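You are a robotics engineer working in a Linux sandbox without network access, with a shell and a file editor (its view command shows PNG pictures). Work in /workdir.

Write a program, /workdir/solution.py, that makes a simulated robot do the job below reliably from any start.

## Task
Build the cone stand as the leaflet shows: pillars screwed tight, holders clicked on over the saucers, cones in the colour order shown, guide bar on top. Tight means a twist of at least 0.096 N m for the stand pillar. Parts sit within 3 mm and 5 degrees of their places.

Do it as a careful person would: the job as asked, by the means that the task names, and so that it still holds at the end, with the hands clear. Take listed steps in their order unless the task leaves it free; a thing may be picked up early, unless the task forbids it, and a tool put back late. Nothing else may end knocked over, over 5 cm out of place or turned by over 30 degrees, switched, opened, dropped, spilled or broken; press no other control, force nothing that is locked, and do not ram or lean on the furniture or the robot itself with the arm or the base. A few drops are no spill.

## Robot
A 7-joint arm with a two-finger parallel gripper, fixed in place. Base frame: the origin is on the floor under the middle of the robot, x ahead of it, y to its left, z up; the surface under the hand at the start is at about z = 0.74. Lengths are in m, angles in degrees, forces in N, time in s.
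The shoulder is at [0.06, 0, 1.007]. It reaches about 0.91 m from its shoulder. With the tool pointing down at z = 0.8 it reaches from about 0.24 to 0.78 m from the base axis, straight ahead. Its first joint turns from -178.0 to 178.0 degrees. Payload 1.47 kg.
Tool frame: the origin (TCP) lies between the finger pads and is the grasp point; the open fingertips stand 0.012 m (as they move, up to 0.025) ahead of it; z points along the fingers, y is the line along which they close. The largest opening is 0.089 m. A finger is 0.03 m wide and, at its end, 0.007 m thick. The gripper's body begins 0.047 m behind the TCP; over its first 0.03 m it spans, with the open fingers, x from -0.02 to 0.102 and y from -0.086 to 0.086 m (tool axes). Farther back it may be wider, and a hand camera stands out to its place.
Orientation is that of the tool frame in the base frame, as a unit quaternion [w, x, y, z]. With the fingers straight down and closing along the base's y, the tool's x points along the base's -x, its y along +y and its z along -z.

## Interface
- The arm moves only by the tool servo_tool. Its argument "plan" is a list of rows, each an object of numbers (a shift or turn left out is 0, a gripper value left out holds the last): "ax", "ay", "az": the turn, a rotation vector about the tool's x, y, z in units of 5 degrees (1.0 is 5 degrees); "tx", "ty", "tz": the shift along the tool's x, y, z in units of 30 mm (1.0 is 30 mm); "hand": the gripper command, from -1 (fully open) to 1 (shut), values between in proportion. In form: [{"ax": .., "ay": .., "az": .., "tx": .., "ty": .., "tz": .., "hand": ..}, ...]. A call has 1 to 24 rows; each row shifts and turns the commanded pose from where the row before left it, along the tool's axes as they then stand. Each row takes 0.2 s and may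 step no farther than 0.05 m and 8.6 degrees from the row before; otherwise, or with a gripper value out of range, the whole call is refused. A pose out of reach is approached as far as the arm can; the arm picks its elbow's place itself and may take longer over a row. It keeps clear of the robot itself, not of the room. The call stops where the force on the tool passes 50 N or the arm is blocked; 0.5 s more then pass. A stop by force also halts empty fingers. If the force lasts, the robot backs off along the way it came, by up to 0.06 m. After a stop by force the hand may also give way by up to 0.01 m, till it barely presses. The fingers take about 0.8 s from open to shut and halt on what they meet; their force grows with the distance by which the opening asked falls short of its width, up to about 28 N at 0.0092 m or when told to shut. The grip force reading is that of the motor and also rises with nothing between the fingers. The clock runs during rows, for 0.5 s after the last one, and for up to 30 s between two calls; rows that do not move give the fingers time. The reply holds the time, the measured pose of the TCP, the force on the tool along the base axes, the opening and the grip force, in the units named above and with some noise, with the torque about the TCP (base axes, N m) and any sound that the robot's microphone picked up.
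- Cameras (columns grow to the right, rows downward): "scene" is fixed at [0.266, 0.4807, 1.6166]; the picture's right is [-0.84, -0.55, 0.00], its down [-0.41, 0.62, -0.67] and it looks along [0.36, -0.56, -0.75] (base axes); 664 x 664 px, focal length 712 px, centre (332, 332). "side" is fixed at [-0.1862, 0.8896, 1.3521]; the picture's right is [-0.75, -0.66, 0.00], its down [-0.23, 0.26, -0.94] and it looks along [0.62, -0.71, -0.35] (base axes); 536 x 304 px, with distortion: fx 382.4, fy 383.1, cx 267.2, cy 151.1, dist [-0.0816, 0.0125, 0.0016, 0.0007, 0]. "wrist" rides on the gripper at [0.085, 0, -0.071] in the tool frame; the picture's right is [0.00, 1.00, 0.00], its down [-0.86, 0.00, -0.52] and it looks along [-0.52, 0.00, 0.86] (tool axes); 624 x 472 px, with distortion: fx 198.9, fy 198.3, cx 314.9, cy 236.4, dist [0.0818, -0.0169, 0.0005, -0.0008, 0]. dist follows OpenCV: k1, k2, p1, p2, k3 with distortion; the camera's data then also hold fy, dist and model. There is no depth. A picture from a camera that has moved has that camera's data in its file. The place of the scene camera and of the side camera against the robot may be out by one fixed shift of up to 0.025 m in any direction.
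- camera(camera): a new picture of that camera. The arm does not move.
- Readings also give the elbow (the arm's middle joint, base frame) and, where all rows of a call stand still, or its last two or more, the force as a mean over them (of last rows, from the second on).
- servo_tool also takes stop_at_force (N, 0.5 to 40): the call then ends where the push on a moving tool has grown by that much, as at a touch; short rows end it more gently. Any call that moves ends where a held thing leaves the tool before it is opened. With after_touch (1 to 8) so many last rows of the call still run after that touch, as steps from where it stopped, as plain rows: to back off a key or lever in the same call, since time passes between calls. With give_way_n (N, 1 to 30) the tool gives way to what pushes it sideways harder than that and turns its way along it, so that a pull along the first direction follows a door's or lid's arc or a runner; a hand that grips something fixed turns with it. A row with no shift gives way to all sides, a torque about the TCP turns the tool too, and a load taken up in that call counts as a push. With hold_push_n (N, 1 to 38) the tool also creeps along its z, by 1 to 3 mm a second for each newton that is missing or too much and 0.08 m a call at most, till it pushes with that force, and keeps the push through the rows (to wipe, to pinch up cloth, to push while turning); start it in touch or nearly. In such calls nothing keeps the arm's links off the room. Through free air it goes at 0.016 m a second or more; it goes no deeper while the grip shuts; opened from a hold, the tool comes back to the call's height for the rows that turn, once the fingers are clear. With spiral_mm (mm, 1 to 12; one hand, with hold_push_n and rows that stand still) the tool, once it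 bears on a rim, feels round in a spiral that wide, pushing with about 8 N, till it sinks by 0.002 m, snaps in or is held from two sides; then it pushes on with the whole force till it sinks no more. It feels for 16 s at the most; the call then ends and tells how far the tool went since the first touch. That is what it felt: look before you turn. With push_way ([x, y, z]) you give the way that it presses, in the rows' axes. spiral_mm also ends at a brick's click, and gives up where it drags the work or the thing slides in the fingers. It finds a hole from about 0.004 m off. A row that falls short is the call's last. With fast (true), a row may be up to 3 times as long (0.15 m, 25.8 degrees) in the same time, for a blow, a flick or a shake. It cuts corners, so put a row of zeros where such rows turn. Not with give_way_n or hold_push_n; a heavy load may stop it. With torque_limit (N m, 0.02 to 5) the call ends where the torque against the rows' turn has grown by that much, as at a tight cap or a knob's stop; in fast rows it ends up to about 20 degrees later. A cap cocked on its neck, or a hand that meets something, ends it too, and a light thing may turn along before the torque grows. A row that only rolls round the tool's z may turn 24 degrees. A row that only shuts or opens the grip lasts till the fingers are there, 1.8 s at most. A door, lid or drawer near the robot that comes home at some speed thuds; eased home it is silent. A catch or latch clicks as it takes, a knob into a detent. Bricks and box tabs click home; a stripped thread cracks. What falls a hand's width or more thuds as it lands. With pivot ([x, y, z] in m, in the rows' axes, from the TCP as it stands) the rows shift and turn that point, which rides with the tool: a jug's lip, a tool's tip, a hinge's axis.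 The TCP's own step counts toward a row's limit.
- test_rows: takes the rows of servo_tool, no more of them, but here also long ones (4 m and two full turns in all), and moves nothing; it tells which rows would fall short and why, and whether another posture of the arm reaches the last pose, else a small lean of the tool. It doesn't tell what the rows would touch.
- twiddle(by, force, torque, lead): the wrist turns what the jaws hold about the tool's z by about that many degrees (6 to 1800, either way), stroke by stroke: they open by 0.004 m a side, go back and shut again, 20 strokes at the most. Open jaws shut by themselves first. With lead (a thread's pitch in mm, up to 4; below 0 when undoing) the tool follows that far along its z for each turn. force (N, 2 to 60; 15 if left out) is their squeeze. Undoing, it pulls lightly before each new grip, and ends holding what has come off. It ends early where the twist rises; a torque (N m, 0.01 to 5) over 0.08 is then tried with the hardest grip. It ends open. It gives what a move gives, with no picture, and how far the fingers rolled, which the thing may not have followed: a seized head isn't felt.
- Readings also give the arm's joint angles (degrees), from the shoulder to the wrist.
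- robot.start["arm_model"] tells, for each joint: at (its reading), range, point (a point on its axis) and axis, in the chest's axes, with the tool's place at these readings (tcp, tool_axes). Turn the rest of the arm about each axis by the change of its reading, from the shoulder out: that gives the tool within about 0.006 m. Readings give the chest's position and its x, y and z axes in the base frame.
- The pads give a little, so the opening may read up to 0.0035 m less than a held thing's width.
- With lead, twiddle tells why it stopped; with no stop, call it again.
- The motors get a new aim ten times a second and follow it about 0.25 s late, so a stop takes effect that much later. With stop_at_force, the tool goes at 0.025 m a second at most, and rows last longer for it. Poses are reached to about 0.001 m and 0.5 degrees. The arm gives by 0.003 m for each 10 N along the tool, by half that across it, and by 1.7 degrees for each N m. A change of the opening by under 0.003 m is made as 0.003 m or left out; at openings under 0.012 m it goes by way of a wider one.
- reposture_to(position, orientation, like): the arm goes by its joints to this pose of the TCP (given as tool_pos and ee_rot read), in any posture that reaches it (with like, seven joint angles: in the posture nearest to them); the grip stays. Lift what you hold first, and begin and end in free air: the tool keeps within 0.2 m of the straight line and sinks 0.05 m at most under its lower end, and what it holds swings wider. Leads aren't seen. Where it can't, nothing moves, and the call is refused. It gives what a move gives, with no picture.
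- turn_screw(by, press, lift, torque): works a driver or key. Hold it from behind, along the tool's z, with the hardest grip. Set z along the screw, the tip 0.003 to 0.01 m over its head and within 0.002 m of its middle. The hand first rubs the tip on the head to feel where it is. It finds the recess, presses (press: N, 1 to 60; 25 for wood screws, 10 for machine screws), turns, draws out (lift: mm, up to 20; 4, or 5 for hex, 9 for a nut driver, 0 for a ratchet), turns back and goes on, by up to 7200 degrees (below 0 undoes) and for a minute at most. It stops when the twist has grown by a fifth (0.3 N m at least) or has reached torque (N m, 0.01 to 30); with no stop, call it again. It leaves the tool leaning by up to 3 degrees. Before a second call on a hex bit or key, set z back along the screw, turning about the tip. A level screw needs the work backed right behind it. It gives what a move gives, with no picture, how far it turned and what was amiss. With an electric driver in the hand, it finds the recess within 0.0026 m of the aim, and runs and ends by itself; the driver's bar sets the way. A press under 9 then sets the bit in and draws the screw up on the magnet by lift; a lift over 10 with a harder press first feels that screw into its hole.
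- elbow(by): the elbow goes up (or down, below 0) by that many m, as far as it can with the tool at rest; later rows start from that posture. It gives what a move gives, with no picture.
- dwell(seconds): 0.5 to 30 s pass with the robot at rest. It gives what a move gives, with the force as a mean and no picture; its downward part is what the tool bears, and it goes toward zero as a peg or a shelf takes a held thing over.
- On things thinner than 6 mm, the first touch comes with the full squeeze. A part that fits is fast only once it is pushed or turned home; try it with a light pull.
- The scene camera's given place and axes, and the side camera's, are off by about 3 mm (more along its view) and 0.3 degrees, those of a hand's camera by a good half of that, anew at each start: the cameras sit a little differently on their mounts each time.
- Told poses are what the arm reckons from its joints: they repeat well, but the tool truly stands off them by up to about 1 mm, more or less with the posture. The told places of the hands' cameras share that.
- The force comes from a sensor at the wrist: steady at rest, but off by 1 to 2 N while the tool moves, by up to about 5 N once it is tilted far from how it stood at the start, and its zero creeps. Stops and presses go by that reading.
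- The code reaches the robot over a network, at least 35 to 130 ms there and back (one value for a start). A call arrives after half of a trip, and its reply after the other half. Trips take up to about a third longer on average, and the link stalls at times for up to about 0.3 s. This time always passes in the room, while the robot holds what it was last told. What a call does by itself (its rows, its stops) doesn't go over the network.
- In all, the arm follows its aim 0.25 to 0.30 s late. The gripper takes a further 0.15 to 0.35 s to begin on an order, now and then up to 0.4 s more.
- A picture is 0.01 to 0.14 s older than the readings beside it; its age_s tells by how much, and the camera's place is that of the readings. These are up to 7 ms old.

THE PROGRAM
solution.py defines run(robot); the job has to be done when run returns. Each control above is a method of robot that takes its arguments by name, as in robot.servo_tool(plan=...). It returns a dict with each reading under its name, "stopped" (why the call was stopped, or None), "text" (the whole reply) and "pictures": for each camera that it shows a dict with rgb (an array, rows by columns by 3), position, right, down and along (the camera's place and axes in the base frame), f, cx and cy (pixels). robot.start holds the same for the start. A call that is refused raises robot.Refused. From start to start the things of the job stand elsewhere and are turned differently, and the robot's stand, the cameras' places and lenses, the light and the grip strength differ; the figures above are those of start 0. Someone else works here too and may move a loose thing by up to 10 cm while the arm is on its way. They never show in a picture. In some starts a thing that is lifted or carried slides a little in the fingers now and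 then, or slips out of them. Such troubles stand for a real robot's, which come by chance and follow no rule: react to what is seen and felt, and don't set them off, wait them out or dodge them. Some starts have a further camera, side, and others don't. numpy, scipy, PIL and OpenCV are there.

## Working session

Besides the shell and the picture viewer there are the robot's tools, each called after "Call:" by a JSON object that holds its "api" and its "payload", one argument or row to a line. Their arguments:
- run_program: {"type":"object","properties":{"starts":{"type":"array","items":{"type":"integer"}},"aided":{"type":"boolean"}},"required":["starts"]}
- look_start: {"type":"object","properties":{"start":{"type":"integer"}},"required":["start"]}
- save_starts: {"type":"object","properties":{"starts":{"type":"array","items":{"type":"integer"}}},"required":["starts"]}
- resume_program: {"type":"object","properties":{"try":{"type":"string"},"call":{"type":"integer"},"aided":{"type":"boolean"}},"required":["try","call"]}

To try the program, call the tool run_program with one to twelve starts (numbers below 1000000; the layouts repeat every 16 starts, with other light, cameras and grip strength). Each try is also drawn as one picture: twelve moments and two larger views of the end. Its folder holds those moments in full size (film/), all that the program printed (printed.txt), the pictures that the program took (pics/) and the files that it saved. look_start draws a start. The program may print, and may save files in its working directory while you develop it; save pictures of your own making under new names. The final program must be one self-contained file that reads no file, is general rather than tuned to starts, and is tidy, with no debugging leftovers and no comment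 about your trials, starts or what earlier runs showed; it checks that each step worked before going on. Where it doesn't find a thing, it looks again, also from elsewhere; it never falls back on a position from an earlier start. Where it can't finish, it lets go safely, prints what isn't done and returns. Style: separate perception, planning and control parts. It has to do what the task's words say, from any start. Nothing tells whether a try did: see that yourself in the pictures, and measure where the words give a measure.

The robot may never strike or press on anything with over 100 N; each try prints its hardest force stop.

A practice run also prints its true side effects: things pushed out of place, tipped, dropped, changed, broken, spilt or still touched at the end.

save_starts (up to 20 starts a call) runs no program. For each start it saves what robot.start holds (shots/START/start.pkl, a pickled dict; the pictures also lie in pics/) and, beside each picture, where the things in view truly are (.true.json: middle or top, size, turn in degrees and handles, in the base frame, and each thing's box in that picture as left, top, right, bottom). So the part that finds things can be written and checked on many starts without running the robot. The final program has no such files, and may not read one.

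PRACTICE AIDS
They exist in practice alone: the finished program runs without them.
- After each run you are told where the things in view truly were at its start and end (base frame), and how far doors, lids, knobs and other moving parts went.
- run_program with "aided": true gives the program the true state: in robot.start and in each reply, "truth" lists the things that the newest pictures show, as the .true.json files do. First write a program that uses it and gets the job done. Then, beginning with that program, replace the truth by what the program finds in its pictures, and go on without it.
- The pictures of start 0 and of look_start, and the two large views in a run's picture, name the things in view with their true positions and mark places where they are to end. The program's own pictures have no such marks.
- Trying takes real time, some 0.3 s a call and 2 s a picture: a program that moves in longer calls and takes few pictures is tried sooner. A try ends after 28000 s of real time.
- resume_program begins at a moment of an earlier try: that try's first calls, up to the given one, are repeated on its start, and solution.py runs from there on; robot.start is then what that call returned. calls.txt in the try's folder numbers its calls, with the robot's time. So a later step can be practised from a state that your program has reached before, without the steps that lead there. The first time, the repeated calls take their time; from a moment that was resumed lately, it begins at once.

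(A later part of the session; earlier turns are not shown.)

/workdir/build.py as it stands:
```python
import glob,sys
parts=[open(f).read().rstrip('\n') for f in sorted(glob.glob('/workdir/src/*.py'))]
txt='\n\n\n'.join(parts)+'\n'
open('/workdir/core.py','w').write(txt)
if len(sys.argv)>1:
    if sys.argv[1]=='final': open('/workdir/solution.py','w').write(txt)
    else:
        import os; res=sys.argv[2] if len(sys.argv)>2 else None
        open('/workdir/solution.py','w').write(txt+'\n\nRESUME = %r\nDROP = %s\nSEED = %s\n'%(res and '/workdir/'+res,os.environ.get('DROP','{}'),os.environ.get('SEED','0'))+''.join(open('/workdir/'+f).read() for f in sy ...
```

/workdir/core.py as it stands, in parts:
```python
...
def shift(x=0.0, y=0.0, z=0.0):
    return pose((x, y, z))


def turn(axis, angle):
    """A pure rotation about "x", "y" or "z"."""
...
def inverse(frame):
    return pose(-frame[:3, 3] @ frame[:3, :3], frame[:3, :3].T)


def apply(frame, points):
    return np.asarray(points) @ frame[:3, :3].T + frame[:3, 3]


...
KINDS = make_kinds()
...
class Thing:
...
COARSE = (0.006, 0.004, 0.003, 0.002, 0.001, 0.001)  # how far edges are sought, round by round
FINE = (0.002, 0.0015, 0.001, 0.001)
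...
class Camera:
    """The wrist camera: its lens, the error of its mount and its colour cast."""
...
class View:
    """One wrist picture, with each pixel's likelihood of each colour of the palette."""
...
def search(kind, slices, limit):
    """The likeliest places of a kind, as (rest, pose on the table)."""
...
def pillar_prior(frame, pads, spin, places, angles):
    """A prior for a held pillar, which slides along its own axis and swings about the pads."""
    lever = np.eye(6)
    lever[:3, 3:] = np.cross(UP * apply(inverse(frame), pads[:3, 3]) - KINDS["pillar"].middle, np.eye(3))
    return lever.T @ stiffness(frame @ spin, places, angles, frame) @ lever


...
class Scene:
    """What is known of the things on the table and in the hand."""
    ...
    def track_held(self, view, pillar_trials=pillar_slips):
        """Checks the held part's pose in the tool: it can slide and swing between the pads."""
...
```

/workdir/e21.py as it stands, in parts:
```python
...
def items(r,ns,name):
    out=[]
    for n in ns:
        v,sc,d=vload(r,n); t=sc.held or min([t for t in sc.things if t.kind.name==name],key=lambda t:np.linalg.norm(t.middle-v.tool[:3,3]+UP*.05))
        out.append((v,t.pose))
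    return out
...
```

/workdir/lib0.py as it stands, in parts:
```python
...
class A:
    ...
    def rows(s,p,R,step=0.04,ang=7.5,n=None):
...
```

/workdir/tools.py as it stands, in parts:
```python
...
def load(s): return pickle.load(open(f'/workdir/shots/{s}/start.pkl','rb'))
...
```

Call:
{"api": "run_program", "payload": {
  "starts": [120,122,123],
  "aided": true
}}

```text
start 120: the program ran to its end; ended at 409 s after 136 calls; force stops 0; side effects: none; picture: runs/060_start120/film.png
truly, at the start (base frame, m): cone stand base middle [0.557, -0.019, 0.774], turned -88.0 degrees; cone saucer middle [0.529, 0.222, 0.755], turned 170.0 degrees; overlocker cone middle [0.744, 0.326, 0.799], turned -64.0 degrees; cone saucer middle [0.688, 0.154, 0.755], turned 1.0 degrees; overlocker cone middle [0.428, 0.403, 0.763], turned 33.0 degrees; cone saucer middle [0.709, 0.232, 0.755], turned -81.0 degrees; overlocker cone middle [0.617, 0.3, 0.799], turned 90.0 degrees; thread guide bar middle [0.617, -0.405, 0.761], turned 0.0 degrees; stand pillar middle [0.637, -0.335, 0.839], turned 90.0 degrees; stand pillar middle [0.717, -0.335, 0.839], turned 90.0 degrees; cone holder middle [0.592, -0.199, 0.755], turned 116.0 degrees; cone holder middle [0.504, -0.192, 0.755], turned 103.0 degrees; cone holder middle [0.565, -0.289, 0.764], turned 115.0 degrees; pillar parts board middle [0.617, -0.33, 0.749], turned -90.0 degrees
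truly, at the end (base frame, m): cone stand base middle [0.557, -0.019, 0.774], turned -88.0 degrees; cone saucer middle [0.529, 0.222, 0.755], turned 170.0 degrees; overlocker cone middle [0.744, 0.326, 0.799], turned -64.0 degrees; cone saucer middle [0.688, 0.154, 0.755], turned 1.0 degrees; overlocker cone middle [0.428, 0.403, 0.763], turned 33.0 degrees; cone saucer middle [0.709, 0.232, 0.755], turned -81.0 degrees; overlocker cone middle [0.617, 0.3, 0.799], turned 90.0 degrees; thread guide bar middle [0.617, -0.405, 0.761], turned 0.0 degrees; stand pillar middle [0.558, 0.109, 0.846], turned 173.0 degrees; stand pillar middle [0.566, -0.147, 0.846], turned 79.0 degrees; cone holder middle [0.592, -0.199, 0.755], turned 116.0 degrees; cone holder middle [0.504, -0.192, 0.755], turned 103.0 degrees; cone holder middle [0.564, -0.29, 0.764], turned 165.0 degrees; pillar parts board middle [0.617, -0.33, 0.749], turned -90.0 degrees; cone stand leaflet middle [0.862, -0.039, 0.873], turned -90.0 degrees
RuntimeError: stopped as asked at saucer
end 136 {}

start 122: the program ran to its end; ended at 358 s after 80 calls; force stops 0; side effects: none; picture: runs/060_start122/film.png
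truly, at the start (base frame, m): cone stand base middle [0.572, 0.097, 0.774], turned 4.0 degrees; cone saucer middle [0.491, 0.309, 0.755], turned -58.0 degrees; overlocker cone middle [0.736, 0.417, 0.799], turned 123.0 degrees; cone saucer middle [0.599, 0.285, 0.755], turned 93.0 degrees; overlocker cone middle [0.493, 0.42, 0.799], turned 82.0 degrees; cone saucer middle [0.697, 0.26, 0.755], turned 49.0 degrees; overlocker cone middle [0.598, 0.392, 0.799], turned -71.0 degrees; thread guide bar middle [0.62, -0.311, 0.761], turned 0.0 degrees; stand pillar middle [0.641, -0.241, 0.839], turned 90.0 degrees; stand pillar middle [0.721, -0.242, 0.839], turned 90.0 degrees; cone holder middle [0.529, -0.06, 0.755], turned -47.0 degrees; cone holder middle [0.587, -0.207, 0.764], turned -44.0 degrees; cone holder middle [0.672, -0.137, 0.764], turned 7.0 degrees; cone parts board middle [0.617, 0.35, 0.744], turned -90.0 degrees; blue sample shorts middle [0.599, 0.593, 0.771], its own corners (two of the hem, then the upper outer ends) [[0.558, 0.553, 0.741], [0.685, 0.581, 0.742], [0.649, 0.631, 0.741], [0.514, 0.64, 0.741]], the middle of its top edge [0.603, 0.701, 0.744], 23% lying open
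truly, at the end (base frame, m): cone stand base middle [0.572, 0.097, 0.774], turned 4.0 degrees; cone saucer middle [0.491, 0.309, 0.755], turned -58.0 degrees; overlocker cone middle [0.736, 0.417, 0.799], turned 123.0 degrees; cone saucer middle [0.599, 0.285, 0.755], turned 93.0 degrees; overlocker cone middle [0.493, 0.42, 0.799], turned 82.0 degrees; cone saucer middle [0.697, 0.26, 0.755], turned 49.0 degrees; overlocker cone middle [0.598, 0.392, 0.799], turned -71.0 degrees; thread guide bar middle [0.62, -0.311, 0.761], turned 0.0 degrees; stand pillar middle [0.444, 0.093, 0.846], turned 116.0 degrees; stand pillar middle [0.699, 0.111, 0.846], turned 106.0 degrees; cone holder middle [0.529, -0.06, 0.755], turned -47.0 degrees; cone holder middle [0.585, -0.209, 0.764], turned -106.0 degrees; cone holder middle [0.672, -0.14, 0.764], turned -56.0 degrees; cone stand leaflet middle [0.867, 0.053, 0.873], turned -90.0 degrees; cone parts board middle [0.617, 0.35, 0.744], turned -90.0 degrees; pillar parts board middle [0.62, -0.237, 0.749], turned -90.0 degrees
RuntimeError: stopped as asked at saucer
end 80 {}

start 123: the program ran to its end; ended at 431 s after 157 calls; force stops 0; side effects: none; picture: runs/060_start123/film.png
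truly, at the start (base frame, m): cone stand base middle [0.589, 0.012, 0.774], turned -110.0 degrees; cone saucer middle [0.522, 0.25, 0.755], turned 90.0 degrees; overlocker cone middle [0.741, 0.334, 0.799], turned -41.0 degrees; cone saucer middle [0.617, 0.25, 0.755], turned 90.0 degrees; overlocker cone middle [0.522, 0.35, 0.799], turned 90.0 degrees; cone saucer middle [0.7, 0.224, 0.755], turned -108.0 degrees; overlocker cone middle [0.604, 0.322, 0.799], turned -84.0 degrees; thread guide bar middle [0.62, -0.365, 0.761], turned 0.0 degrees; stand pillar middle [0.64, -0.295, 0.839], turned 90.0 degrees; stand pillar middle [0.72, -0.296, 0.839], turned 90.0 degrees; cone holder middle [0.508, -0.28, 0.764], turned -75.0 degrees; cone holder middle [0.58, -0.228, 0.764], turned -161.0 degrees; cone holder middle [0.669, -0.247, 0.764], turned -62.0 degrees
truly, at the end (base frame, m): cone stand base middle [0.589, 0.012, 0.774], turned -110.0 degrees; cone saucer middle [0.522, 0.25, 0.755], turned 90.0 degrees; overlocker cone middle [0.741, 0.334, 0.799], turned -41.0 degrees; cone saucer middle [0.617, 0.25, 0.755], turned 90.0 degrees; overlocker cone middle [0.522, 0.35, 0.799], turned 90.0 degrees; cone saucer middle [0.7, 0.224, 0.755], turned -108.0 degrees; overlocker cone middle [0.604, 0.322, 0.799], turned -84.0 degrees; thread guide bar middle [0.62, -0.365, 0.761], turned 0.0 degrees; stand pillar middle [0.637, 0.131, 0.846], turned 109.0 degrees; stand pillar middle [0.55, -0.11, 0.846], turned 91.0 degrees; cone holder middle [0.506, -0.281, 0.764], turned -137.0 degrees; cone holder middle [0.58, -0.231, 0.764], turned -98.0 degrees; cone holder middle [0.667, -0.248, 0.764], turned -111.0 degrees; pillar parts board middle [0.62, -0.29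, 0.749], turned -90.0 degrees; cone stand leaflet middle [0.868, -0.001, 0.873], turned -90.0 degrees
80 T the pillar did not go on
Setback: the pillar did not go on.
RuntimeError: stopped as asked at saucer
end 157 {}
```

```bash
cd /workdir && python build.py final; W=125 ./lg.sh runs/060_start123 | grep -v -E "servo_tool|STOCK" | head -64; echo; W=125 ./lg.sh runs/060_start120 | grep -v -E "servo_tool|STOCK" | head -40; sed -n 921,960p src/d_perception.py
```

```text
 1 3.8 reposture_to {} [0.4765, 0.0522, 1.0593] F [0.2, 0.3, 0.1] w 0.0887 J2 -12 J3 -1 J7 0 
 13 24.4 MISSED overlocker cone [0.741, 0.334, 0.799] 0
 19 49.3 PICK pillar [ 0.641 -0.294 0.839] mount cost 0.0 lean 0 w 0.017
 22 68.6 v10 refine pillar m0.36 err [0.6 1.1 0. ] tilt 0/0
 24 70.6 v11 refine pillar m0.38 err [0.3 1.3 0.1] tilt 0/0
 26 75.3 guard4.0 [0.64, -0.2934, 0.8939] F [-0.3, 0.0, 0.0] w 0.0367 J2 43 J3 -29 J7 -38 
 26 75.3 lowered, left -0.1 mm, xy off [-0.3 0.3]
 28 80.0 guard5.0 [0.6396, -0.2936, 0.9342] F [0.1, 0.0, -1.3] w 0.0167 J2 41 J3 -29 J7 -37 
 29 80.0 v12 held s0.30 pillar m0.39 err [0.2 0.6 0.5] tilt 0/1 <- [-0.2 0.4 9. ] tilt 0/1
 32 86.6 v13 held s0.34 pillar m0.39 err [-0.4 1.5 0.4] tilt 0/0 <- [-0.4 1.3 0.4] tilt 0/0
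 32 86.6 v13 track base m0.53 err [ 0.3 2.1 -0.1] tilt 0/0 yaw 0.4
 33 89.5 guard4.0 [0.6362, 0.132, 0.9275] F [-0.4, 0.1, -1.1] w 0.0167 J2 27 J3 -23 J7 -3 
 33 89.5 lowered, left 0.8 mm, xy off [-0.3 -0.2]
 34 89.5 v14 held s0.31 pillar m0.36 err [-0.4 1.2 0.8] tilt 0/0 <- [-0.4 1.2 0.8] tilt 0/0
 34 89.5 v14 track base m0.57 err [ 0.4 1.9 -0.1] tilt 0/0 yaw 0.4
 37 95.7 guard1.5 [0.6366, 0.128, 0.9192] F [0.0, -0.2, -0.1] w 0.0167 J2 27 J3 -23 J7 -4 st
 37 95.7 lowered, left 12.6 mm, xy off [-0.6 0. ]
 38 96.8 guard5.0 [0.6363, 0.1282, 0.9261] F [0.0, -0.1, -1.2] w 0.0167 J2 26 J3 -23 J7 -3 
 39 96.8 v15 held s0.25 pillar m0.29 err [0.3 1.5 0.3] tilt 1/0 <- [-0.3 1.4 0.4] tilt 0/0
 41 99.5 guard4.0 [0.6374, 0.1318, 0.9192] F [0.3, -0.4, 0.2] w 0.0167 J2 28 J3 -23 J7 -3 st
 41 99.5 lowered, left 12.4 mm, xy off [ 0.6 -0.2]
 42 100.5 guard5.0 [0.6373, 0.1321, 0.9264] F [0.2, -0.1, -1.3] w 0.0167 J2 28 J3 -23 J7 -3 
 43 100.5 v16 held s0.25 pillar m0.29 err [2. 2.1 0.8] tilt 2/1 <- [0.4 1.8 0.6] tilt 0/1
 47 105.1 guard4.0 [0.6366, 0.1324, 0.9195] F [0.0, 0.0, 0.0] w 0.0167 J2 29 J3 -22 J7 -3 sto
 47 105.1 lowered, left 12.9 mm, xy off [-0.3 -0.5]
 48 106.2 guard5.0 [0.6367, 0.1327, 0.927] F [-0.2, 0.0, -1.4] w 0.0167 J2 29 J3 -22 J7 -3 
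 49 106.2 v17 held s0.27 pillar m0.31 err [1. 1.6 0.2] tilt 2/3 <- [2.4 1.7 0.4] tilt 0/3
 52 109.7 guard4.0 [0.6375, 0.1309, 0.9193] F [-0.1, -0.3, -0.3] w 0.0167 J2 28 J3 -22 J7 -3 
 52 109.7 lowered, left 12.5 mm, xy off [ 0.1 -0.1]
 53 110.8 guard5.0 [0.6376, 0.1308, 0.9269] F [0.2, 0.0, -1.6] w 0.0167 J2 28 J3 -22 J7 -3 
 54 110.8 v18 held s0.22 pillar m0.25 err [2.3 2. 0.3] tilt 2/2 <- [0.9 1.8 0.1] tilt 0/2
 58 115.4 guard4.0 [0.6365, 0.1328, 0.9196] F [0.4, 0.2, 0.1] w 0.0167 J2 29 J3 -22 J7 -4 sto
 58 115.4 lowered, left 13.0 mm, xy off [0.2 0.7]
 59 116.5 guard5.0 [0.6365, 0.132, 0.926] F [-0.1, -0.3, -1.2] w 0.0167 J2 29 J3 -22 J7 -4 
 60 116.5 v19 held s0.24 pillar m0.28 err [2.4 1.7 0.3] tilt 1/5 <- [3.2 1.7 0.3] tilt 0/5
 64 121.1 guard4.0 [0.6371, 0.1314, 0.9194] F [-0.1, -0.2, 0.0] w 0.0167 J2 28 J3 -22 J7 -4 s
 64 121.1 lowered, left 12.7 mm, xy off [0.6 0.3]
 65 122.2 guard5.0 [0.6364, 0.1316, 0.9262] F [-0.4, -0.4, -1.5] w 0.0167 J2 28 J3 -22 J7 -4 
 66 122.2 v20 held s0.23 pillar m0.28 err [2.5 1.5 0.4] tilt 0/4 <- [2.5 1.4 0.5] tilt 0/4
 70 126.6 guard4.0 [0.6379, 0.1323, 0.9192] F [0.4, 0.1, -0.4] w 0.0167 J2 29 J3 -21 J7 -4 st
 70 126.6 lowered, left 12.4 mm, xy off [ 0.3 -0.6]
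 71 127.7 guard5.0 [0.6378, 0.1326, 0.9268] F [-0.5, 0.1, -1.4] w 0.0167 J2 28 J3 -21 J7 -4 
 72 127.7 v21 held s0.23 pillar m0.27 err [ 2.7 2. -0.1] tilt 0/4 <- [ 2.7 1.9 -0. ] tilt 0/4
 74 130.4 guard4.0 [0.6388, 0.1311, 0.9195] F [0.0, -0.2, -0.1] w 0.0167 J2 29 J3 -21 J7 -4 s
 74 130.4 lowered, left 12.6 mm, xy off [ 0.6 -0.7]
 75 131.5 guard5.0 [0.6382, 0.1313, 0.9263] F [-0.3, 0.1, -1.3] w 0.0167 J2 28 J3 -21 J7 -4 
 76 131.5 v22 held s0.20 pillar m0.23 err [3. 1.5 0.4] tilt 1/4 <- [2.4 1.3 0.4] tilt 0/4
 80 136.7 guard4.0 [0.6359, 0.133, 0.9102] F [0.1, 0.0, -0.1] w 0.0167 J2 29 J3 -21 J7 -4 sto
 80 136.7 lowered, left 3.2 mm, xy off [0.2 0.3]
 80 136.7 TROUBLE the pillar did not go on
 81 140.0 guard5.0 [0.6352, 0.1322, 0.9596] F [0.3, 0.1, -0.8] w 0.0167 J2 27 J3 -21 J7 -3 
 83 141.1 v23 held s0.30 pillar m0.36 err [-0.5 1.7 0.4] tilt 5/6 <- [ 3.5 2.1 -0. ] tilt 0/6
 83 141.1 v23 track base m0.51 err [ 0.4 2.1 -0.1] tilt 0/0 yaw 0.3
 84 144.3 guard4.0 [0.6363, 0.1303, 0.9269] F [-0.2, -0.1, -1.4] w 0.0167 J2 24 J3 -20 J7 -5 
 84 144.3 lowered, left 0.2 mm, xy off [ 0.3 -1.2]
 88 146.9 v24 held s0.29 pillar m0.35 err [-0.1 1. 1.1] tilt 0/1 <- [-0.1 1. 1.1] tilt 0/1
 88 146.9 v24 track base m0.57 err [ 0.3 1.7 -0.1] tilt 0/0 yaw 0.3
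 94 155.4 guard1.5 [0.6373, 0.1276, 0.9188] F [0.1, 0.1, -0.2] w 0.0167 J2 24 J3 -20 J7 -6 st
 94 155.4 lowered, left 12.1 mm, xy off [0.6 0.5]
 95 156.4 guard5.0 [0.637, 0.1277, 0.9261] F [-0.1, 0.1, -1.8] w 0.0167 J2 24 J3 -20 J7 -6 
 96 156.4 v25 held s0.28 pillar m0.34 err [-0.6 1.4 0.5] tilt 0/0 <- [-0.7 1.3 0.5] tilt 0/0
 98 159.3 guard4.0 [0.6358, 0.131, 0.9151] F [-1.3, 0.3, 0.2] w 0.0167 J2 25 J3 -20 J7 -6 sto
 98 159.3 lowered, left 8.4 mm, xy off [-0.1 -0. ]
 103 164.6 v26 track base m0.56 err [-0.3 2. -0.1] tilt 0/0 yaw 0.3

 1 3.3 reposture_to {} [0.4044, -0.2406, 1.0605] F [-0.3, 0.1, 0.0] w 0.089 J2 -12 J3 -2 J7 0 
 19 45.9 PICK pillar [ 0.637 -0.336 0.839] mount cost 0.0 lean 0 w 0.017
 23 67.3 v10 refine pillar m0.37 err [ 0.1 -0.8 0. ] tilt 0/0
 25 69.2 v11 refine pillar m0.36 err [ 0.1 -0.7 0. ] tilt 0/0
 27 73.8 guard4.0 [0.6376, -0.3357, 0.8946] F [0.0, -0.2, 0.0] w 0.0368 J2 47 J3 -23 J7 22 
 27 73.8 lowered, left 0.6 mm, xy off [0.5 0. ]
 29 78.0 guard5.0 [0.6377, -0.3357, 0.9344] F [0.0, 0.3, -0.9] w 0.0173 J2 46 J3 -23 J7 23 
 30 78.0 v12 held s0.23 pillar m0.29 err [-0.5 -1.3 -0.3] tilt 0/0 <- [-0.4 -1.2 -0.4] tilt 0/0
 32 83.0 v13 held s0.28 pillar m0.32 err [ 0.2 -0.5 0.9] tilt 0/0 <- [ 0.3 -0.7 0.9] tilt 0/0
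 32 83.0 v13 track base m0.45 err [ 1. -0.3 -0.1] tilt 0/0 yaw -0.5
 33 85.8 guard4.0 [0.5603, 0.1087, 0.9178] F [-0.2, 0.2, -1.2] w 0.0166 J2 11 J3 -3 J7 -3 
 33 85.8 lowered, left -0.8 mm, xy off [ 0.2 -0.1]
 34 85.8 v14 held s0.26 pillar m0.29 err [ 0.9 -1.2 0.9] tilt 0/0 <- [ 0.9 -1.3 1.1] tilt 0/0
 34 85.8 v14 track base m0.42 err [ 1.2 -0.2 -0. ] tilt 0/0 yaw -0.5
 36 90.3 guard1.5 [0.5618, 0.1052, 0.9122] F [-0.1, -0.1, 0.1] w 0.0166 J2 12 J3 -3 J7 -4 st
 36 90.3 lowered, left 13.3 mm, xy off [0.6 0.2]
 37 91.3 guard5.0 [0.5612, 0.1049, 0.9187] F [-0.2, 0.0, -1.3] w 0.0166 J2 11 J3 -3 J7 -4 
 38 91.3 v15 held s0.28 pillar m0.32 err [-0.3 -1.2 0.7] tilt 2/0 <- [ 0.8 -1. 0.8] tilt 0/0
 42 95.4 guard4.0 [0.5601, 0.108, 0.9121] F [-0.2, 0.2, 0.0] w 0.0166 J2 10 J3 -3 J7 -4 stop
 42 95.4 lowered, left 13.1 mm, xy off [ 0.4 -0.4]
 43 96.4 guard5.0 [0.5597, 0.1077, 0.9192] F [-0.2, -0.1, -1.2] w 0.0166 J2 10 J3 -3 J7 -3 
 44 96.4 v16 held s0.30 pillar m0.34 err [-0.3 -1.7 1.1] tilt 0/2 <- [-0.1 -1.7 1.2] tilt 0/2
 46 99.0 guard4.0 [0.559, 0.1089, 0.912] F [-0.4, 0.2, -0.3] w 0.0166 J2 10 J3 -3 J7 -4 stop
 46 99.0 lowered, left 12.9 mm, xy off [-0.1 -0.3]
 47 100.0 guard5.0 [0.5589, 0.1093, 0.9191] F [-0.3, -0.2, -1.4] w 0.0166 J2 9 J3 -3 J7 -4 
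 48 100.0 v17 held s0.31 pillar m0.36 err [ 0.1 -0.8 1. ] tilt 0/1 <- [ 0.3 -0.8 1. ] tilt 0/1
 50 102.6 guard4.0 [0.5602, 0.107, 0.912] F [0.2, 0.1, 0.1] w 0.0166 J2 10 J3 -3 J7 -4 stoppe
 50 102.6 lowered, left 12.8 mm, xy off [ 0.2 -0.2]
 51 103.6 guard5.0 [0.56, 0.1069, 0.9187] F [-0.5, 0.0, -1.4] w 0.0166 J2 9 J3 -3 J7 -3 
 52 103.6 v18 held s0.30 pillar m0.34 err [ 0.1 -0.4 0.6] tilt 0/1 <- [ 0.4 -0.3 0.6] tilt 0/1
 54 106.1 guard4.0 [0.5586, 0.1075, 0.912] F [0.3, 0.0, -0.3] w 0.0166 J2 9 J3 -3 J7 -4 stopp
 54 106.1 lowered, left 12.8 mm, xy off [ 0.4 -0.5]
 55 107.1 guard5.0 [0.5586, 0.1077, 0.9191] F [0.2, 0.3, -1.4] w 0.0166 J2 9 J3 -3 J7 -4 
 56 107.1 v19 held s0.32 pillar m0.37 err [ 0. -1.1 1. ] tilt 0/1 <- [ 0.2 -1.1 1. ] tilt 0/1
 58 109.7 guard4.0 [0.5587, 0.1072, 0.9118] F [0.5, 0.3, 0.0] w 0.0166 J2 9 J3 -3 J7 -4 stopp
 58 109.7 lowered, left 12.5 mm, xy off [-0. 0.3]
 59 110.7 guard5.0 [0.5585, 0.1073, 0.9194] F [-0.4, -0.1, -1.6] w 0.0166 J2 8 J3 -3 J7 -4 
 60 110.7 v20 held s0.31 pillar m0.35 err [ 0. -1. 0.2] tilt 0/1 <- [ 0.3 -0.9 0.2] tilt 0/1
 62 113.2 guard4.0 [0.5602, 0.1086, 0.9116] F [0.1, -0.1, 0.0] w 0.0166 J2 9 J3 -3 J7 -5 stop
 62 113.2 lowered, left 12.3 mm, xy off [ 0.5 -0.2]
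    def track_held(self, view, pillar_trials=pillar_slips):
        """Checks the held part's pose in the tool: it can slide and swing between the pads."""
        held, tool = self.held, view.tool
        frame, pads = tool @ self.in_tool, tool @ shift(z=fingertip_reach(view.opening) - 0.008)
        if held.kind.name == "pillar":
            spin = turn("z", 30 * (view.opening > ON_CORNERS))
            trials, doubt = pillar_trials(frame, pads, spin), 0.005
        else:
            spin, trials, doubt = np.eye(4), slips(frame, pads), 0.0015
        least_depth = apply(self.as_grasped, held.kind.middle)[2] - doubt  # it cannot slide upwards
        best = best_fit(held, trials, [view], self.things,
                        lambda copy: apply(inverse(tool), copy.middle)[2] > least_depth)
        held.pose, held.match, held.support = best.pose @ inverse(spin), best.match, best.support
        self.in_tool = inverse(tool) @ held.pose
```

```bash
cd /workdir && grep -n "^def best_fit" -A 22 src/d_perception.py; grep -n "^def slips" -B 14 -A 42 src/d_perception.py; grep -l "pillar_swings\|pillar_slips" e*.py; cat dv.py | head -50
```

```text
533:def best_fit(thing, trials, views, others, is_possible=lambda copy: True):
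534-    """Fits copies of a thing from trials of (pose, prior, reaches); the first is favoured."""
535-    others = [other for other in others if other is not thing]
536-    copies = [Thing(thing.kind, frame, slack=thing.slack) for frame, _, _ in trials]
537-    for copy, (_, prior, reaches) in zip(copies, trials):
538-        fit({copy: prior}, views, others, reaches)
539-    return max(copies, key=lambda copy: copy.support * (1.2 if copy is copies[0] else is_possible(copy)))
540-
541-
542-def in_sight(thing, view):
543-    return view.project(apply(thing.pose, thing.kind.solids[0].edge_points))[1].mean()
544-
545-
546-def bare_rim(thing, view, others):
547-    """How much of a thing's rim has bare ground just inside it: overall, and on the worst side."""
548-    pieces = [piece for piece in outline(thing, view, others, False) if piece[0] == thing.kind.colour]
549-    if not pieces or thing.kind.colour == "plain":
550-        return 0.0, 0.0
551-    _, points, _, outward, rim = pieces[0]
552-    inner, outer = (view.project(apply(thing.pose, points + depth * unit(outward)))[0]
553-                    for depth in (-0.005, 0.008))
554-    bare = sample(view.likely["table"] + view.likely["wood"], inner)
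555-    if thing.kind.colour == "white":  # white outside of the rim is as wrong
699-                trials.append((favour * thing.match, thing))
700-    sure = [thing for thing in distinct(trials, count) if thing.match > 0.275]
701-    if kind.name == "pillar" and may_have_fallen and len(sure) < count:
702-        on_white = search_on_white(kind, slices.views, known + sure)
703-        trials += [(pillar.match, pillar) for pillar in on_white]
704-    found = distinct(trials, count)
705-    for thing in found:
706-        settle(thing, best_views(thing, slices.views) or slices.views, known)
707-        lies = kind.name == "pillar" and thing.attitude == "lying"
708-        if lies and pin_lead(thing, slices.views, known) <= 0:
709-            thing.pose = turned_over(thing).pose
710-    return found
711-
712-
713:def slips(frame, pads):
714-    """Trials for a held part: where it was, and where it may have slid or swung to."""
715-    firm = stiffness(frame, (0.0003, 0.0003, 0.0003), (0.2, 0.3, 0.2), pads)
716-    slack = stiffness(frame, (0.003, 0.0003, 0.004), (0.5, 6.0, 0.5), pads)
717-    moves = [shift(x=-0.004), shift(x=0.004), turn("y", -8), turn("y", 8)]
718-    moves += [shift(z=z) for z in (0.004, 0.009, 0.016, 0.024)]
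719-    return ([(frame, firm, FINE[2:]), (frame, slack, COARSE), (frame, slack, FINE)]
720-            + [(pads @ move @ inverse(pads) @ frame, slack, FINE) for move in moves])
721-
722-
723-def pillar_prior(frame, pads, spin, places, angles):
724-    """A prior for a held pillar, which slides along its own axis and swings about the pads."""
725-    lever = np.eye(6)
726-    lever[:3, 3:] = np.cross(UP * apply(inverse(frame), pads[:3, 3]) - KINDS["pillar"].middle, np.eye(3))
727-    return lever.T @ stiffness(frame @ spin, places, angles, frame) @ lever
728-
729-
730-def pillar_slips(frame, pads, spin):
731-    """Like slips, for a pillar; spin tells how its six sides lie between the pads."""
732-    firm = pillar_prior(frame, pads, spin, (0.0003, 0.0003, 0.0003), (0.5, 0.3, 2.0))
733-    slack = pillar_prior(frame, pads, spin, (0.001, 0.0003, 0.004), (1.0, 3.0, 4.0))
734-    pivot = shift(z=apply(inverse(frame), pads[:3, 3])[2])
735-    moves = [shift(z=-z) for z in (0, -0.004, 0.004, 0.009, 0.016, 0.024, 0.032, 0.04)]
736-    moves += [pivot @ turn("y", angle) @ inverse(pivot) for angle in (-10, -5, 5, 10)]
737-    return ([(frame @ spin, firm, FINE[2:]), (frame @ spin, slack, COARSE)]
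738-            + [(frame @ move @ spin, slack, FINE) for move in moves])
739-
740-
741-def pillar_swings(frame, pads, spin):
742-    """The one trial for a pillar that may have swung a little, but has not slid."""
743-    return [(frame @ spin, pillar_prior(frame, pads, spin, [0.0003] * 3, (0.5, 2.0, 2.0)), COARSE)]
744-
745-
746-def lettering_in_front(base, views):
747-    """Whether the base's lettering lies along its frame's -y edge rather than along its +y edge."""
748-    along, across = np.arange(-0.1, 0.1, 0.001), np.arange(0.041, 0.048, 0.001)
749-    strip = np.dstack(np.meshgrid(along, across, [BASE_TOP]))
750-    ink = []
751-    for side in (-1, 1):
752-        wiggles = []
753-        for view in best_views(base, views):
754-            pixels, seen = view.project(apply(base.pose, strip * (1, side, 1)))
755-            shades = np.log(sample(view.contrast[..., 2], pixels) + 4)
import subprocess; subprocess.run(['python','/workdir/build.py'])
from tools import *
import core as S, time
from core import *
def wrap(angle): return (angle + 180.0) % 360.0 - 180.0
def toolpose(o): return pose(o['tool_pos'],qmat(o['ee_rot']))
def dviews(s,ns):
    o=load(s); cam=Camera(o['pictures']['wrist'],toolpose(o))
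    return [oview(cam,ds(s,n)) for n in ns]
def oview(cam,o,w=None): return View(cam,o['pictures']['wrist'],o['tool_pos'],o.get('width',w or .089))
def dtruth(s):
    T={}
    for n in range(9):
        for t in ds(s,n)['truth']: T[(t['name'],round(t['centre'][0]/.02),round(t['centre'][1]/.02))]=t
    return list(T.values())
CC=dict(table=(0,120,0),wood=(200,140,60),white=(255,255,255),grey=(150,150,190),black=(0,0,0),cloth=(0,80,255),teal=(0,220,220),red=(255,0,0),yellow=(255,255,0))
def classes(v):
    im=sum(v.likely[k][...,None]*np.array(c) for k,c in CC.items())+(1-sum(v.likely[k] for k in CC))[...,None]*np.array([255,0,255])
    return np.uint8(np.clip(im*(0.5+0.5*v.free[...,None]),0,255))
def draw(v,things,k=1,others=None):
    im=cv2.resize(v.rgb,None,fx=k,fy=k,interpolation=cv2.INTER_CUBIC)
    for t in things:
        for col,pts,ways,out,rim in outline(t,v,others if others is not None else things):
            for p,r in zip(v.project(apply(t.pose,pts))[0],rim):
                cv2.circle(im,(int((p[0]+.5)*k),int((p[1]+.5)*k)),0 if k<3 else 1,(255,0,255) if r else (0,255,255),-1)
    return im
def crop(v,t,things,size=300,margin=1.25):
    uv,ok=v.camera.project(apply(inverse(v.pose),apply(t.pose,t.kind.corners)))
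    c=(uv.min(0)+uv.max(0))/2; h=min(400,max(np.ptp(uv,axis=0).max()*margin,20)); k=size/h
    M=np.array([[k,0,size/2-k*c[0]],[0,k,size/2-k*c[1]]]); im=cv2.warpAffine(v.rgb,M,(size,size),flags=cv2.INTER_CUBIC)
    for col,pts,ways,out,rim in outline(t,v,things):
        for p,r in zip(v.project(apply(t.pose,pts))[0]@M[:,:2].T+M[:,2],rim): cv2.circle(im,(int(round(p[0])),int(round(p[1]))),1,(255,0,255) if r else (0,255,255),-1)
    return im
def truethings(T,colours=None):
    out=[]
    for t in T:
        n=t['name']; c=np.array(t['centre'])
        k={'cone stand base':'base','cone saucer':'saucer','stand pillar':'pillar','thread guide bar':'bar','cone holder':'holder','overlocker cone':'red cone','cone stand leaflet':'leaflet','pillar parts board':'pillar board','cone parts board':'cone board'}.get(n)
        if k is None or t['tilt']>3: continue
        K=KINDS[k]; yaw=t['yaw']+(90 if 'board' in k else 0)+(90 if k=='pillar' else 0)
        P=pose(c)@turn('z',yaw)@pose(-K.middle)
        if 'board' in k: P[2,3]=TABLE
        out.append(Thing(K,P))
    return out
def truecal(s):
    vs=dviews(s,range(9)); th=truethings(dtruth(s))
    use=[t for t in th if t.kind.name in('base','pillar board','bar')]
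    fit({t:stiffness(t.pose,[.0003]*3,(.05,.05,.3)) for t in use},vs,th,calibrate=True)
    return vs,th
def rundir(r,s=None): return sorted(glob.glob(f'/workdir/runs/{r:03d}_start{"*" if s is None else s}'))[0]
```

```bash
cd /workdir && sed -n 50,80p dv.py; cat > e70.py <<'EOF'
from dv import *
import re,sys
from multiprocessing import Pool
def sequences(r):
    L=open(r+'/log.txt').read().split('\n'); seqs=[]; cur=None; last=None
    for l in L:
        m=re.search(r' v(\d+) held .*pillar',l)
        if "'stop_at_force': 1.5" in l: cur=[last]; seqs.append(cur)
        elif m:
            last=int(m[1])
            if cur is not None: cur.append(last)
        elif 'TROUBLE' in l or 'twiddle' in l or 'track base' in l or 'PICK' in l: cur=None
    return [(r,s) for s in seqs if len(s)>1]
def view(r,n):
    d=pickle.load(open(f'{r}/v{n:03d}.pkl','rb'))
    cam=Camera(d['pic'],d['tool']); cam.error,cam.mount,cam.table_colour=d['error'],d['mount'],d['table']
    sc=Scene(); sc.things=[]
    for name,P,slack,seat,held in d['things']:
        t=Thing(KINDS[name],P,slack=slack,seat=seat); sc.things.append(t)
        if held: sc.held=t
    sc.in_tool=sc.as_grasped=d['in_tool']
    return d,View(cam,d['pic'],d['tcp'],d['opening']),sc
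def multi(angles,reach,places=0.0003,sw=2.0):
    def f(frame,pads,spin):
        prior=pillar_prior(frame,pads,spin,[places]*3,(0.5,sw,2.0)); pivot=shift(z=apply(inverse(frame),pads[:3,3])[2])
        return [(frame@pivot@turn('y',a)@inverse(pivot)@spin,prior,reach) for a in angles]
    return f
V={'now':pillar_swings,'slips':pillar_slips,'m3c':multi((0,-2.5,2.5),COARSE),'m5f':multi((0,-1.5,1.5,-3,3),FINE),'m5c':multi((0,-2,2,-4,4),COARSE),'fine':multi((0,),FINE),'m5w':multi((0,-2,2,-4,4),FINE,sw=4.0)}
def job(a):
    r,s=a; res={}
    for name,tr in V.items():
        cur=None; rows=[]
        for n in s[1:]:
            d,v,sc=view(r,n)
            if cur is None: cur=sc.in_tool; g=cur
            T=min([x for x in d['truth'] if 'stand pillar' in x['name']],key=lambda x:np.linalg.norm(x['centre']-d['tcp']),default=None)
            sc.in_tool=cur; sc.as_grasped=shift(z=-.02)@g; sc.track_held(v,tr); cur=sc.in_tool
            if T: rows.append((n,*(d['tool'][:3,:3].T@(sc.held.middle-T['centre'])*1000),sc.held.tilt,T['tilt'],sc.held.support))
        res[name]=np.array(rows)
    return r,res
if __name__=='__main__':
    S_=[q for r in sorted(glob.glob('runs/05[2-4]*')+glob.glob('runs/060*')) if os.path.exists(r+'/log.txt') for q in sequences(r)]
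    print(len(S_),sum(len(s)-1 for _,s in S_))
    R=Pool(4).map(job,S_); pickle.dump(R,open('e70.pkl','wb'))
    for name in V:
        A=np.vstack([res[name] for _,res in R if len(res[name])])
        print(name,len(A),'x rms %.2f'%np.sqrt((A[:,1]**2).mean()),'y rms %.2f'%np.sqrt((A[:,2]**2).mean()),'tilt err rms %.2f'%np.sqrt(((A[:,4]-A[:,5])**2).mean()),'>2deg',(abs(A[:,4]-A[:,5])>2).sum(),'support %.3f'%A[:,6].mean())
EOF
sed -i 's/^import re,sys/import re,sys,os,pickle/' e70.py; nproc; OMP_NUM_THREADS=1 timeout 560 python e70.py
```

```text
def rundir(r,s=None): return sorted(glob.glob(f'/workdir/runs/{r:03d}_start{"*" if s is None else s}'))[0]
def vload(r,n,s=None):
    d=pickle.load(open(f'{rundir(r,s)}/v{n:03d}.pkl','rb')); cam=Camera(d['pic'],d['tool']); cam.mount,cam.error,cam.table_colour=d['mount'],d['error'],d['table']
    v=View(cam,d['pic'],d['tcp'],d['opening']); sc=Scene()
    for k,P,sl,se,h in d['things']:
        t=Thing(KINDS[k],P,slack=sl,seat=se); sc.things.append(t)
        if h: sc.held=t; sc.in_tool=sc.as_grasped=d['in_tool']; t.pose=v.tool@sc.in_tool
    cs=sorted(glob.glob(f'{rundir(r,s)}/c0*.pkl'))
    if cs: c=pickle.load(open(cs[0],'rb')); sc.bare_table,sc.cloth_height=c['bare'],c['cloth']
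    return v,sc,d
2
33 146
now 146 x rms 3.05 y rms 0.88 tilt err rms 1.90 >2deg 34 support 0.291
slips 146 x rms 3.22 y rms 0.87 tilt err rms 1.37 >2deg 10 support 0.302
m3c 146 x rms 2.91 y rms 0.88 tilt err rms 1.74 >2deg 25 support 0.297
m5f 146 x rms 2.80 y rms 0.87 tilt err rms 1.68 >2deg 19 support 0.301
m5c 146 x rms 2.83 y rms 0.88 tilt err rms 1.67 >2deg 21 support 0.299
fine 146 x rms 2.86 y rms 0.87 tilt err rms 1.77 >2deg 23 support 0.296
m5w 146 x rms 2.54 y rms 0.87 tilt err rms 1.46 >2deg 5 support 0.304
```

```bash
cd /workdir && cat > e71.py <<'EOF'
import pickle,numpy as np,sys
R=pickle.load(open('e70.pkl','rb')); names=list(R[0][1])
for name in names:
    A=np.vstack([res[name] for _,res in R if len(res[name])]); x=np.abs(A[:,1]); t=np.abs(A[:,4]-A[:,5])
    print('%-6s x med %.2f p75 %.2f p90 %.2f | tilt med %.2f p75 %.2f p90 %.2f'%(name,*np.percentile(x,[50,75,90]),*np.percentile(t,[50,75,90])))
for r,res in R:
    a,b=res[sys.argv[1]],res[sys.argv[2]]
    if len(a)>=4:
        print(r[5:],int(a[0,0]),'true',' '.join('%d'%v for v in a[:,5]))
        for q in (a,b): print('     ',' '.join('%.1f/%.1f'%(x,t) for x,t in q[:,[1,4]]))
EOF
python e71.py now m5w
```

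```text
now    x med 1.91 p75 3.04 p90 3.89 | tilt med 0.85 p75 1.84 p90 2.87
slips  x med 1.56 p75 2.52 p90 3.79 | tilt med 0.80 p75 1.40 p90 1.91
m3c    x med 1.52 p75 2.89 p90 3.69 | tilt med 0.81 p75 1.71 p90 2.81
m5f    x med 1.14 p75 2.60 p90 3.48 | tilt med 0.77 p75 1.64 p90 2.35
m5c    x med 1.45 p75 2.61 p90 3.46 | tilt med 0.81 p75 1.64 p90 2.65
fine   x med 1.39 p75 2.74 p90 3.66 | tilt med 0.83 p75 1.75 p90 2.69
m5w    x med 0.95 p75 1.99 p90 2.88 | tilt med 0.65 p75 1.37 p90 1.79
052_start71 58 true 1 1 2 3
      1.3/0.4 2.4/0.9 3.9/0.9 4.4/0.5
      1.7/0.7 3.1/1.4 0.3/2.1 2.3/1.2
053_start67 40 true 0 1 1 1 1 1 2 1 2 1 1 2 2 2 2 2 2 2 2 2 2 2 2 3 3 2 2 2 2 3 2
      0.7/0.2 0.9/0.6 1.0/0.3 1.2/0.5 1.6/0.1 2.0/0.4 1.9/0.7 2.1/0.5 1.9/0.5 2.3/0.1 1.8/0.4 2.3/0.5 2.0/0.3 2.5/0.2 1.9/0.5 2.8/0.3 2.7/0.6 2.6/0.2 1.9/0.4 2.6/0.2 2.9/0.0 2.8/0.4 3.2/0.3 2.9/0.8 2.9/0.9 2.9/0.4 3.1/0.1 3.4/0.5 3.0/0.2 2.9/0.4 3.0/0.3
      0.7/0.2 0.9/0.6 1.0/0.3 1.1/0.4 1.6/0.2 1.9/0.5 1.9/0.7 2.0/0.6 1.9/0.5 2.3/0.2 1.8/0.4 2.3/0.6 2.0/0.4 2.5/0.2 1.9/0.5 2.8/0.3 2.7/0.6 2.6/0.2 1.9/0.4 2.6/0.2 2.9/0.1 2.8/0.5 3.1/0.4 2.9/0.8 2.9/1.0 2.9/0.5 3.0/0.1 3.3/0.6 3.0/0.2 2.9/0.4 3.0/0.3
053_start67 73 true 2 1 1 1 1 1 1 1 1 1 1 1 1 1 2 1 2 2 2 14
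      0.8/1.7 0.7/0.3 1.1/0.4 0.9/0.2 1.1/0.4 1.2/0.3 0.9/0.3 0.9/0.4 0.8/0.6 1.5/0.4 1.5/0.2 2.1/0.2 1.5/0.2 1.8/0.2 2.2/0.8 1.8/0.3 2.3/0.4 2.2/0.3 2.0/0.6 23.6/3.1
      0.8/1.4 0.7/0.3 1.1/0.3 0.9/0.2 1.1/0.4 1.2/0.3 0.9/0.3 1.0/0.4 0.9/0.6 1.6/0.4 1.5/0.1 2.1/0.2 1.5/0.2 1.8/0.2 2.2/0.8 1.8/0.3 2.3/0.4 2.2/0.3 1.9/0.6 23.5/1.5
054_start69 23 true 1 1 2 2 2 3 3 3 3 3 3 4 4 5
      1.3/0.7 0.6/0.2 1.8/0.3 1.2/0.3 1.8/0.3 3.1/0.4 3.1/0.4 2.7/0.0 2.9/0.4 3.0/0.3 4.2/0.5 3.8/0.0 4.2/0.4 5.5/0.2
      -0.5/1.0 0.3/0.1 1.2/0.8 0.9/0.1 0.8/0.6 1.4/1.0 -0.6/3.1 -1.3/3.4 -0.7/2.6 -1.3/3.2 -0.6/3.6 -1.2/4.0 -0.4/3.1 -0.4/4.3
054_start70 14 true 0 1 1 1 1 0
      -3.5/0.6 -3.1/0.4 -3.2/0.2 -3.5/0.1 -2.1/0.3 -2.1/0.0
      -4.2/1.2 -3.5/0.8 -3.5/0.3 -3.7/0.3 -2.5/0.4 -2.5/0.4
054_start75 14 true 1 2 3 3 3 3 3 3 3 2 3 3 3 3 3 3 3 3 3
      2.8/1.5 4.5/0.8 3.4/0.3 4.0/0.2 4.0/0.1 4.2/0.4 3.4/0.3 4.3/0.2 4.3/0.3 4.3/0.6 4.1/0.1 3.8/0.1 3.7/0.0 3.9/0.0 4.4/0.1 3.1/0.2 3.7/0.4 3.3/0.0 3.6/0.1
      -1.5/2.9 0.9/3.0 0.2/3.2 0.8/3.3 2.2/2.3 -0.5/5.1 0.1/3.5 2.3/2.6 3.5/1.1 0.9/3.3 1.2/3.6 1.9/2.6 2.9/1.4 0.4/4.0 1.7/3.4 1.9/2.1 0.9/3.0 1.1/2.9 2.0/2.2
060_start120 15 true 0 2 1 1 1 1 1 1 0 1 0 1
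      -0.6/1.8 -0.6/0.2 -0.1/0.3 -0.0/0.4 -0.2/0.4 -0.2/0.2 -0.7/0.6 0.3/0.2 -0.1/0.5 -0.2/0.8 0.3/0.2 0.3/0.3
      -0.8/2.0 -0.8/0.3 -0.2/0.4 -0.2/0.6 -0.4/0.4 -0.4/0.5 -1.0/0.9 -0.1/0.4 -0.5/0.9 -0.6/1.3 -0.2/0.7 -0.2/0.8
060_start123 15 true 0 1 3 2 5 4 4 4
      0.5/0.8 2.2/1.8 1.2/1.7 2.6/1.9 2.6/1.0 2.7/0.2 3.0/0.1 3.2/1.0
      -0.1/0.3 0.4/0.5 0.1/3.1 -0.3/1.7 -0.1/4.3 -0.0/3.2 0.5/3.1 0.7/2.0
```

```bash
cd /workdir && grep -n "^FINE\|^COARSE\|FINE, COARSE\|COARSE, FINE" src/*.py; python - <<'EOF'
import re
s=open('e70.py').read()
a=s.index("V={"); b=s.index("\n",a)
s=s[:a]+"V={'m5w':multi((0,-2,2,-4,4),FINE,sw=4.0),'m5x':multi((0,-2,2,-4,4),FINE,sw=8.0),'m5n':multi((0,-2,2,-4,4),FINE[1:],sw=4.0),'m7n':multi((0,-1.5,1.5,-3,3,-5,5),FINE[2:],sw=4.0),'m5t':multi((0,-2,2,-4,4),FINE,0.00015,sw=4.0),'m5s':multi((0,-2,2,-4,4),FINE,0.0006,sw=4.0),'m3w':multi((0,-3,3),FINE,sw=6.0),'m7w':multi((0,-2,2,-4,4,-7,7),FINE,sw=4.0)}"+s[b:]
s=s.replace('Pool(4)','Pool(2)')
open('e70.py','w').write(s)
EOF
OMP_NUM_THREADS=1 timeout 570 python e70.py >/dev/null; python e71.py m5w m5x | head -8
```

```text
src/d_perception.py:18:COARSE = (0.006, 0.004, 0.003, 0.002, 0.001, 0.001)  # how far edges are sought, round by round
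src/d_perception.py:19:FINE = (0.002, 0.0015, 0.001, 0.001)
m5w    x med 0.95 p75 1.99 p90 2.88 | tilt med 0.65 p75 1.37 p90 1.79
m5x    x med 1.11 p75 2.14 p90 2.88 | tilt med 0.67 p75 1.50 p90 1.83
m5n    x med 1.03 p75 2.52 p90 3.48 | tilt med 0.68 p75 1.57 p90 2.12
m7n    x med 0.96 p75 1.81 p90 3.48 | tilt med 0.53 p75 0.90 p90 2.27
m5t    x med 0.91 p75 1.36 p90 1.79 | tilt med 0.39 p75 0.74 p90 1.41
m5s    x med 1.44 p75 2.32 p90 3.29 | tilt med 0.77 p75 1.43 p90 1.82
m3w    x med 1.30 p75 2.84 p90 3.81 | tilt med 0.79 p75 1.76 p90 2.61
m7w    x med 0.95 p75 1.99 p90 2.88 | tilt med 0.65 p75 1.37 p90 1.79
```

```bash
cd /workdir && python - <<'EOF'
import re
s=open('e70.py').read()
a=s.index("V={"); b=s.index("\n",a)
s=s[:a]+"V={'m5t':multi((0,-2,2,-4,4),FINE,0.00015,sw=4.0),'m5u':multi((0,-2,2,-4,4),FINE,0.00007,sw=4.0),'m5v':multi((0,-2,2,-4,4),FINE,0.00003,sw=4.0),'m3u':multi((0,-2.5,2.5),FINE,0.00007,sw=4.0),'m5u2':multi((0,-2,2,-4,4),FINE,0.00007,sw=2.0),'m5uc':multi((0,-2,2,-4,4),COARSE,0.00007,sw=4.0),'m7u':multi((0,-1.5,1.5,-3,3,-5,5),FINE[1:],0.00007,sw=3.0)}"+s[b:]
open('e70.py','w').write(s)
EOF
OMP_NUM_THREADS=1 timeout 570 python e70.py >/dev/null; python e71.py m5t m5u | cut -c1-200
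```

```text
m5t    x med 0.91 p75 1.36 p90 1.79 | tilt med 0.39 p75 0.74 p90 1.41
m5u    x med 0.82 p75 1.24 p90 1.59 | tilt med 0.39 p75 0.72 p90 1.53
m5v    x med 0.80 p75 1.22 p90 1.57 | tilt med 0.38 p75 0.76 p90 1.50
m3u    x med 0.99 p75 1.33 p90 5.38 | tilt med 0.41 p75 0.93 p90 1.56
m5u2   x med 0.78 p75 1.21 p90 1.50 | tilt med 0.38 p75 0.74 p90 1.44
m5uc   x med 1.18 p75 3.52 p90 5.83 | tilt med 0.44 p75 1.08 p90 1.78
m7u    x med 0.83 p75 1.25 p90 1.60 | tilt med 0.37 p75 0.78 p90 1.80
052_start71 58 true 1 1 2 3
      2.1/0.9 -0.4/1.6 1.9/0.9 -0.4/3.6
      2.2/1.0 -0.5/1.7 1.5/1.3 -0.4/3.7
053_start67 40 true 0 1 1 1 1 1 2 1 2 1 1 2 2 2 2 2 2 2 2 2 2 2 2 3 3 2 2 2 2 3 2
      0.6/0.1 0.6/0.9 0.7/0.6 0.7/0.7 1.1/0.8 1.3/1.2 1.2/1.4 1.3/1.3 1.1/1.3 1.4/1.2 0.9/1.2 1.4/1.5 1.0/1.4 1.5/1.3 0.8/1.6 1.7/1.5 1.5/1.9 1.4/1.4 0.6/1.8 1.3/1.6 1.5/1.5 1.4/1.9 1.7/1.9 1.5/2.3 1.
      0.6/0.1 0.6/0.9 0.6/0.7 0.7/0.8 1.0/0.8 1.2/1.2 1.1/1.4 1.2/1.3 1.0/1.3 1.3/1.2 0.8/1.3 1.2/1.6 0.8/1.5 1.3/1.4 0.6/1.7 1.5/1.6 1.3/2.0 1.2/1.5 0.4/1.9 1.1/1.7 1.3/1.6 1.1/2.0 1.5/2.0 1.2/2.5 1.
053_start67 73 true 2 1 1 1 1 1 1 1 1 1 1 1 1 1 2 1 2 2 2 14
      0.7/1.6 0.5/0.4 0.9/0.5 0.6/0.4 0.8/0.6 0.9/0.5 0.5/0.6 0.5/0.7 0.4/1.0 1.0/0.8 1.0/0.6 1.6/0.7 0.9/0.6 1.2/0.7 1.6/1.2 1.1/0.8 1.6/1.0 1.5/0.7 1.2/1.2 22.7/2.1
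      0.7/1.5 0.5/0.5 0.8/0.6 0.6/0.6 0.6/0.8 0.8/0.7 0.4/0.8 0.3/0.9 0.2/1.2 0.8/1.0 0.7/0.9 1.3/1.0 0.7/0.9 0.9/1.0 1.3/1.6 0.8/1.1 1.3/1.3 1.1/1.1 0.9/1.5 22.4/2.4
054_start69 23 true 1 1 2 2 2 3 3 3 3 3 3 4 4 5
      -0.4/1.0 0.4/0.0 0.2/1.6 0.6/0.2 0.7/0.6 1.3/1.1 -0.7/3.1 -1.2/3.3 -0.7/2.6 -1.3/3.2 -0.5/3.5 -1.0/3.8 -1.1/3.7 -0.4/4.3
      -0.4/1.0 0.3/0.1 -0.3/2.0 0.4/0.3 0.5/0.8 1.3/1.1 -0.7/3.1 -1.2/3.3 -0.7/2.6 -1.3/3.2 -0.5/3.5 1.0/2.2 -0.5/3.3 -0.1/4.2
054_start70 14 true 0 1 1 1 1 0
      -4.6/1.5 -4.3/1.4 -4.7/1.1 -5.1/1.4 -4.0/1.5 -4.0/1.5
      -4.7/1.6 -4.6/1.6 -5.0/1.4 -5.5/1.7 -4.2/1.5 -4.3/1.7
054_start75 14 true 1 2 3 3 3 3 3 3 3 2 3 3 3 3 3 3 3 3 3
      0.5/0.9 3.3/0.6 -0.5/3.7 0.9/3.1 3.4/0.9 0.9/3.5 1.7/1.7 0.9/3.7 2.7/1.6 0.3/3.6 0.9/3.6 2.0/2.2 -1.4/5.3 0.1/4.0 1.0/3.8 0.9/2.7 2.9/0.9 -0.5/4.2 1.0/2.9
      0.5/0.9 3.0/0.9 -0.8/4.0 0.8/3.2 3.0/1.2 0.5/3.9 0.9/2.5 4.5/0.2 1.7/2.6 0.6/3.4 1.0/3.5 2.1/2.1 -0.9/4.9 0.2/3.9 1.3/3.5 0.8/2.8 2.8/0.9 -0.6/4.2 1.1/2.7
060_start120 15 true 0 2 1 1 1 1 1 1 0 1 0 1
      -1.0/2.2 -1.0/0.6 -0.5/0.6 -0.5/1.0 -0.7/0.7 -0.8/0.8 -1.3/1.2 -0.5/0.8 -0.9/1.3 -1.1/1.7 -0.8/1.2 -0.8/1.5
      -1.0/2.2 -1.1/0.7 -0.6/0.8 -0.6/1.1 -0.8/0.8 -1.0/1.0 -1.5/1.4 -0.6/1.0 -1.1/1.5 -1.3/1.9 -0.9/1.4 -1.0/1.7
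060_start123 15 true 0 1 3 2 5 4 4 4
      -0.0/0.3 0.5/0.4 0.1/3.1 -0.3/1.7 -0.1/4.2 -0.1/3.2 0.4/3.1 0.9/1.7
      -0.0/0.3 0.7/0.1 0.1/3.0 -0.1/1.4 0.1/4.1 0.1/3.0 0.4/3.2 1.0/1.7
```

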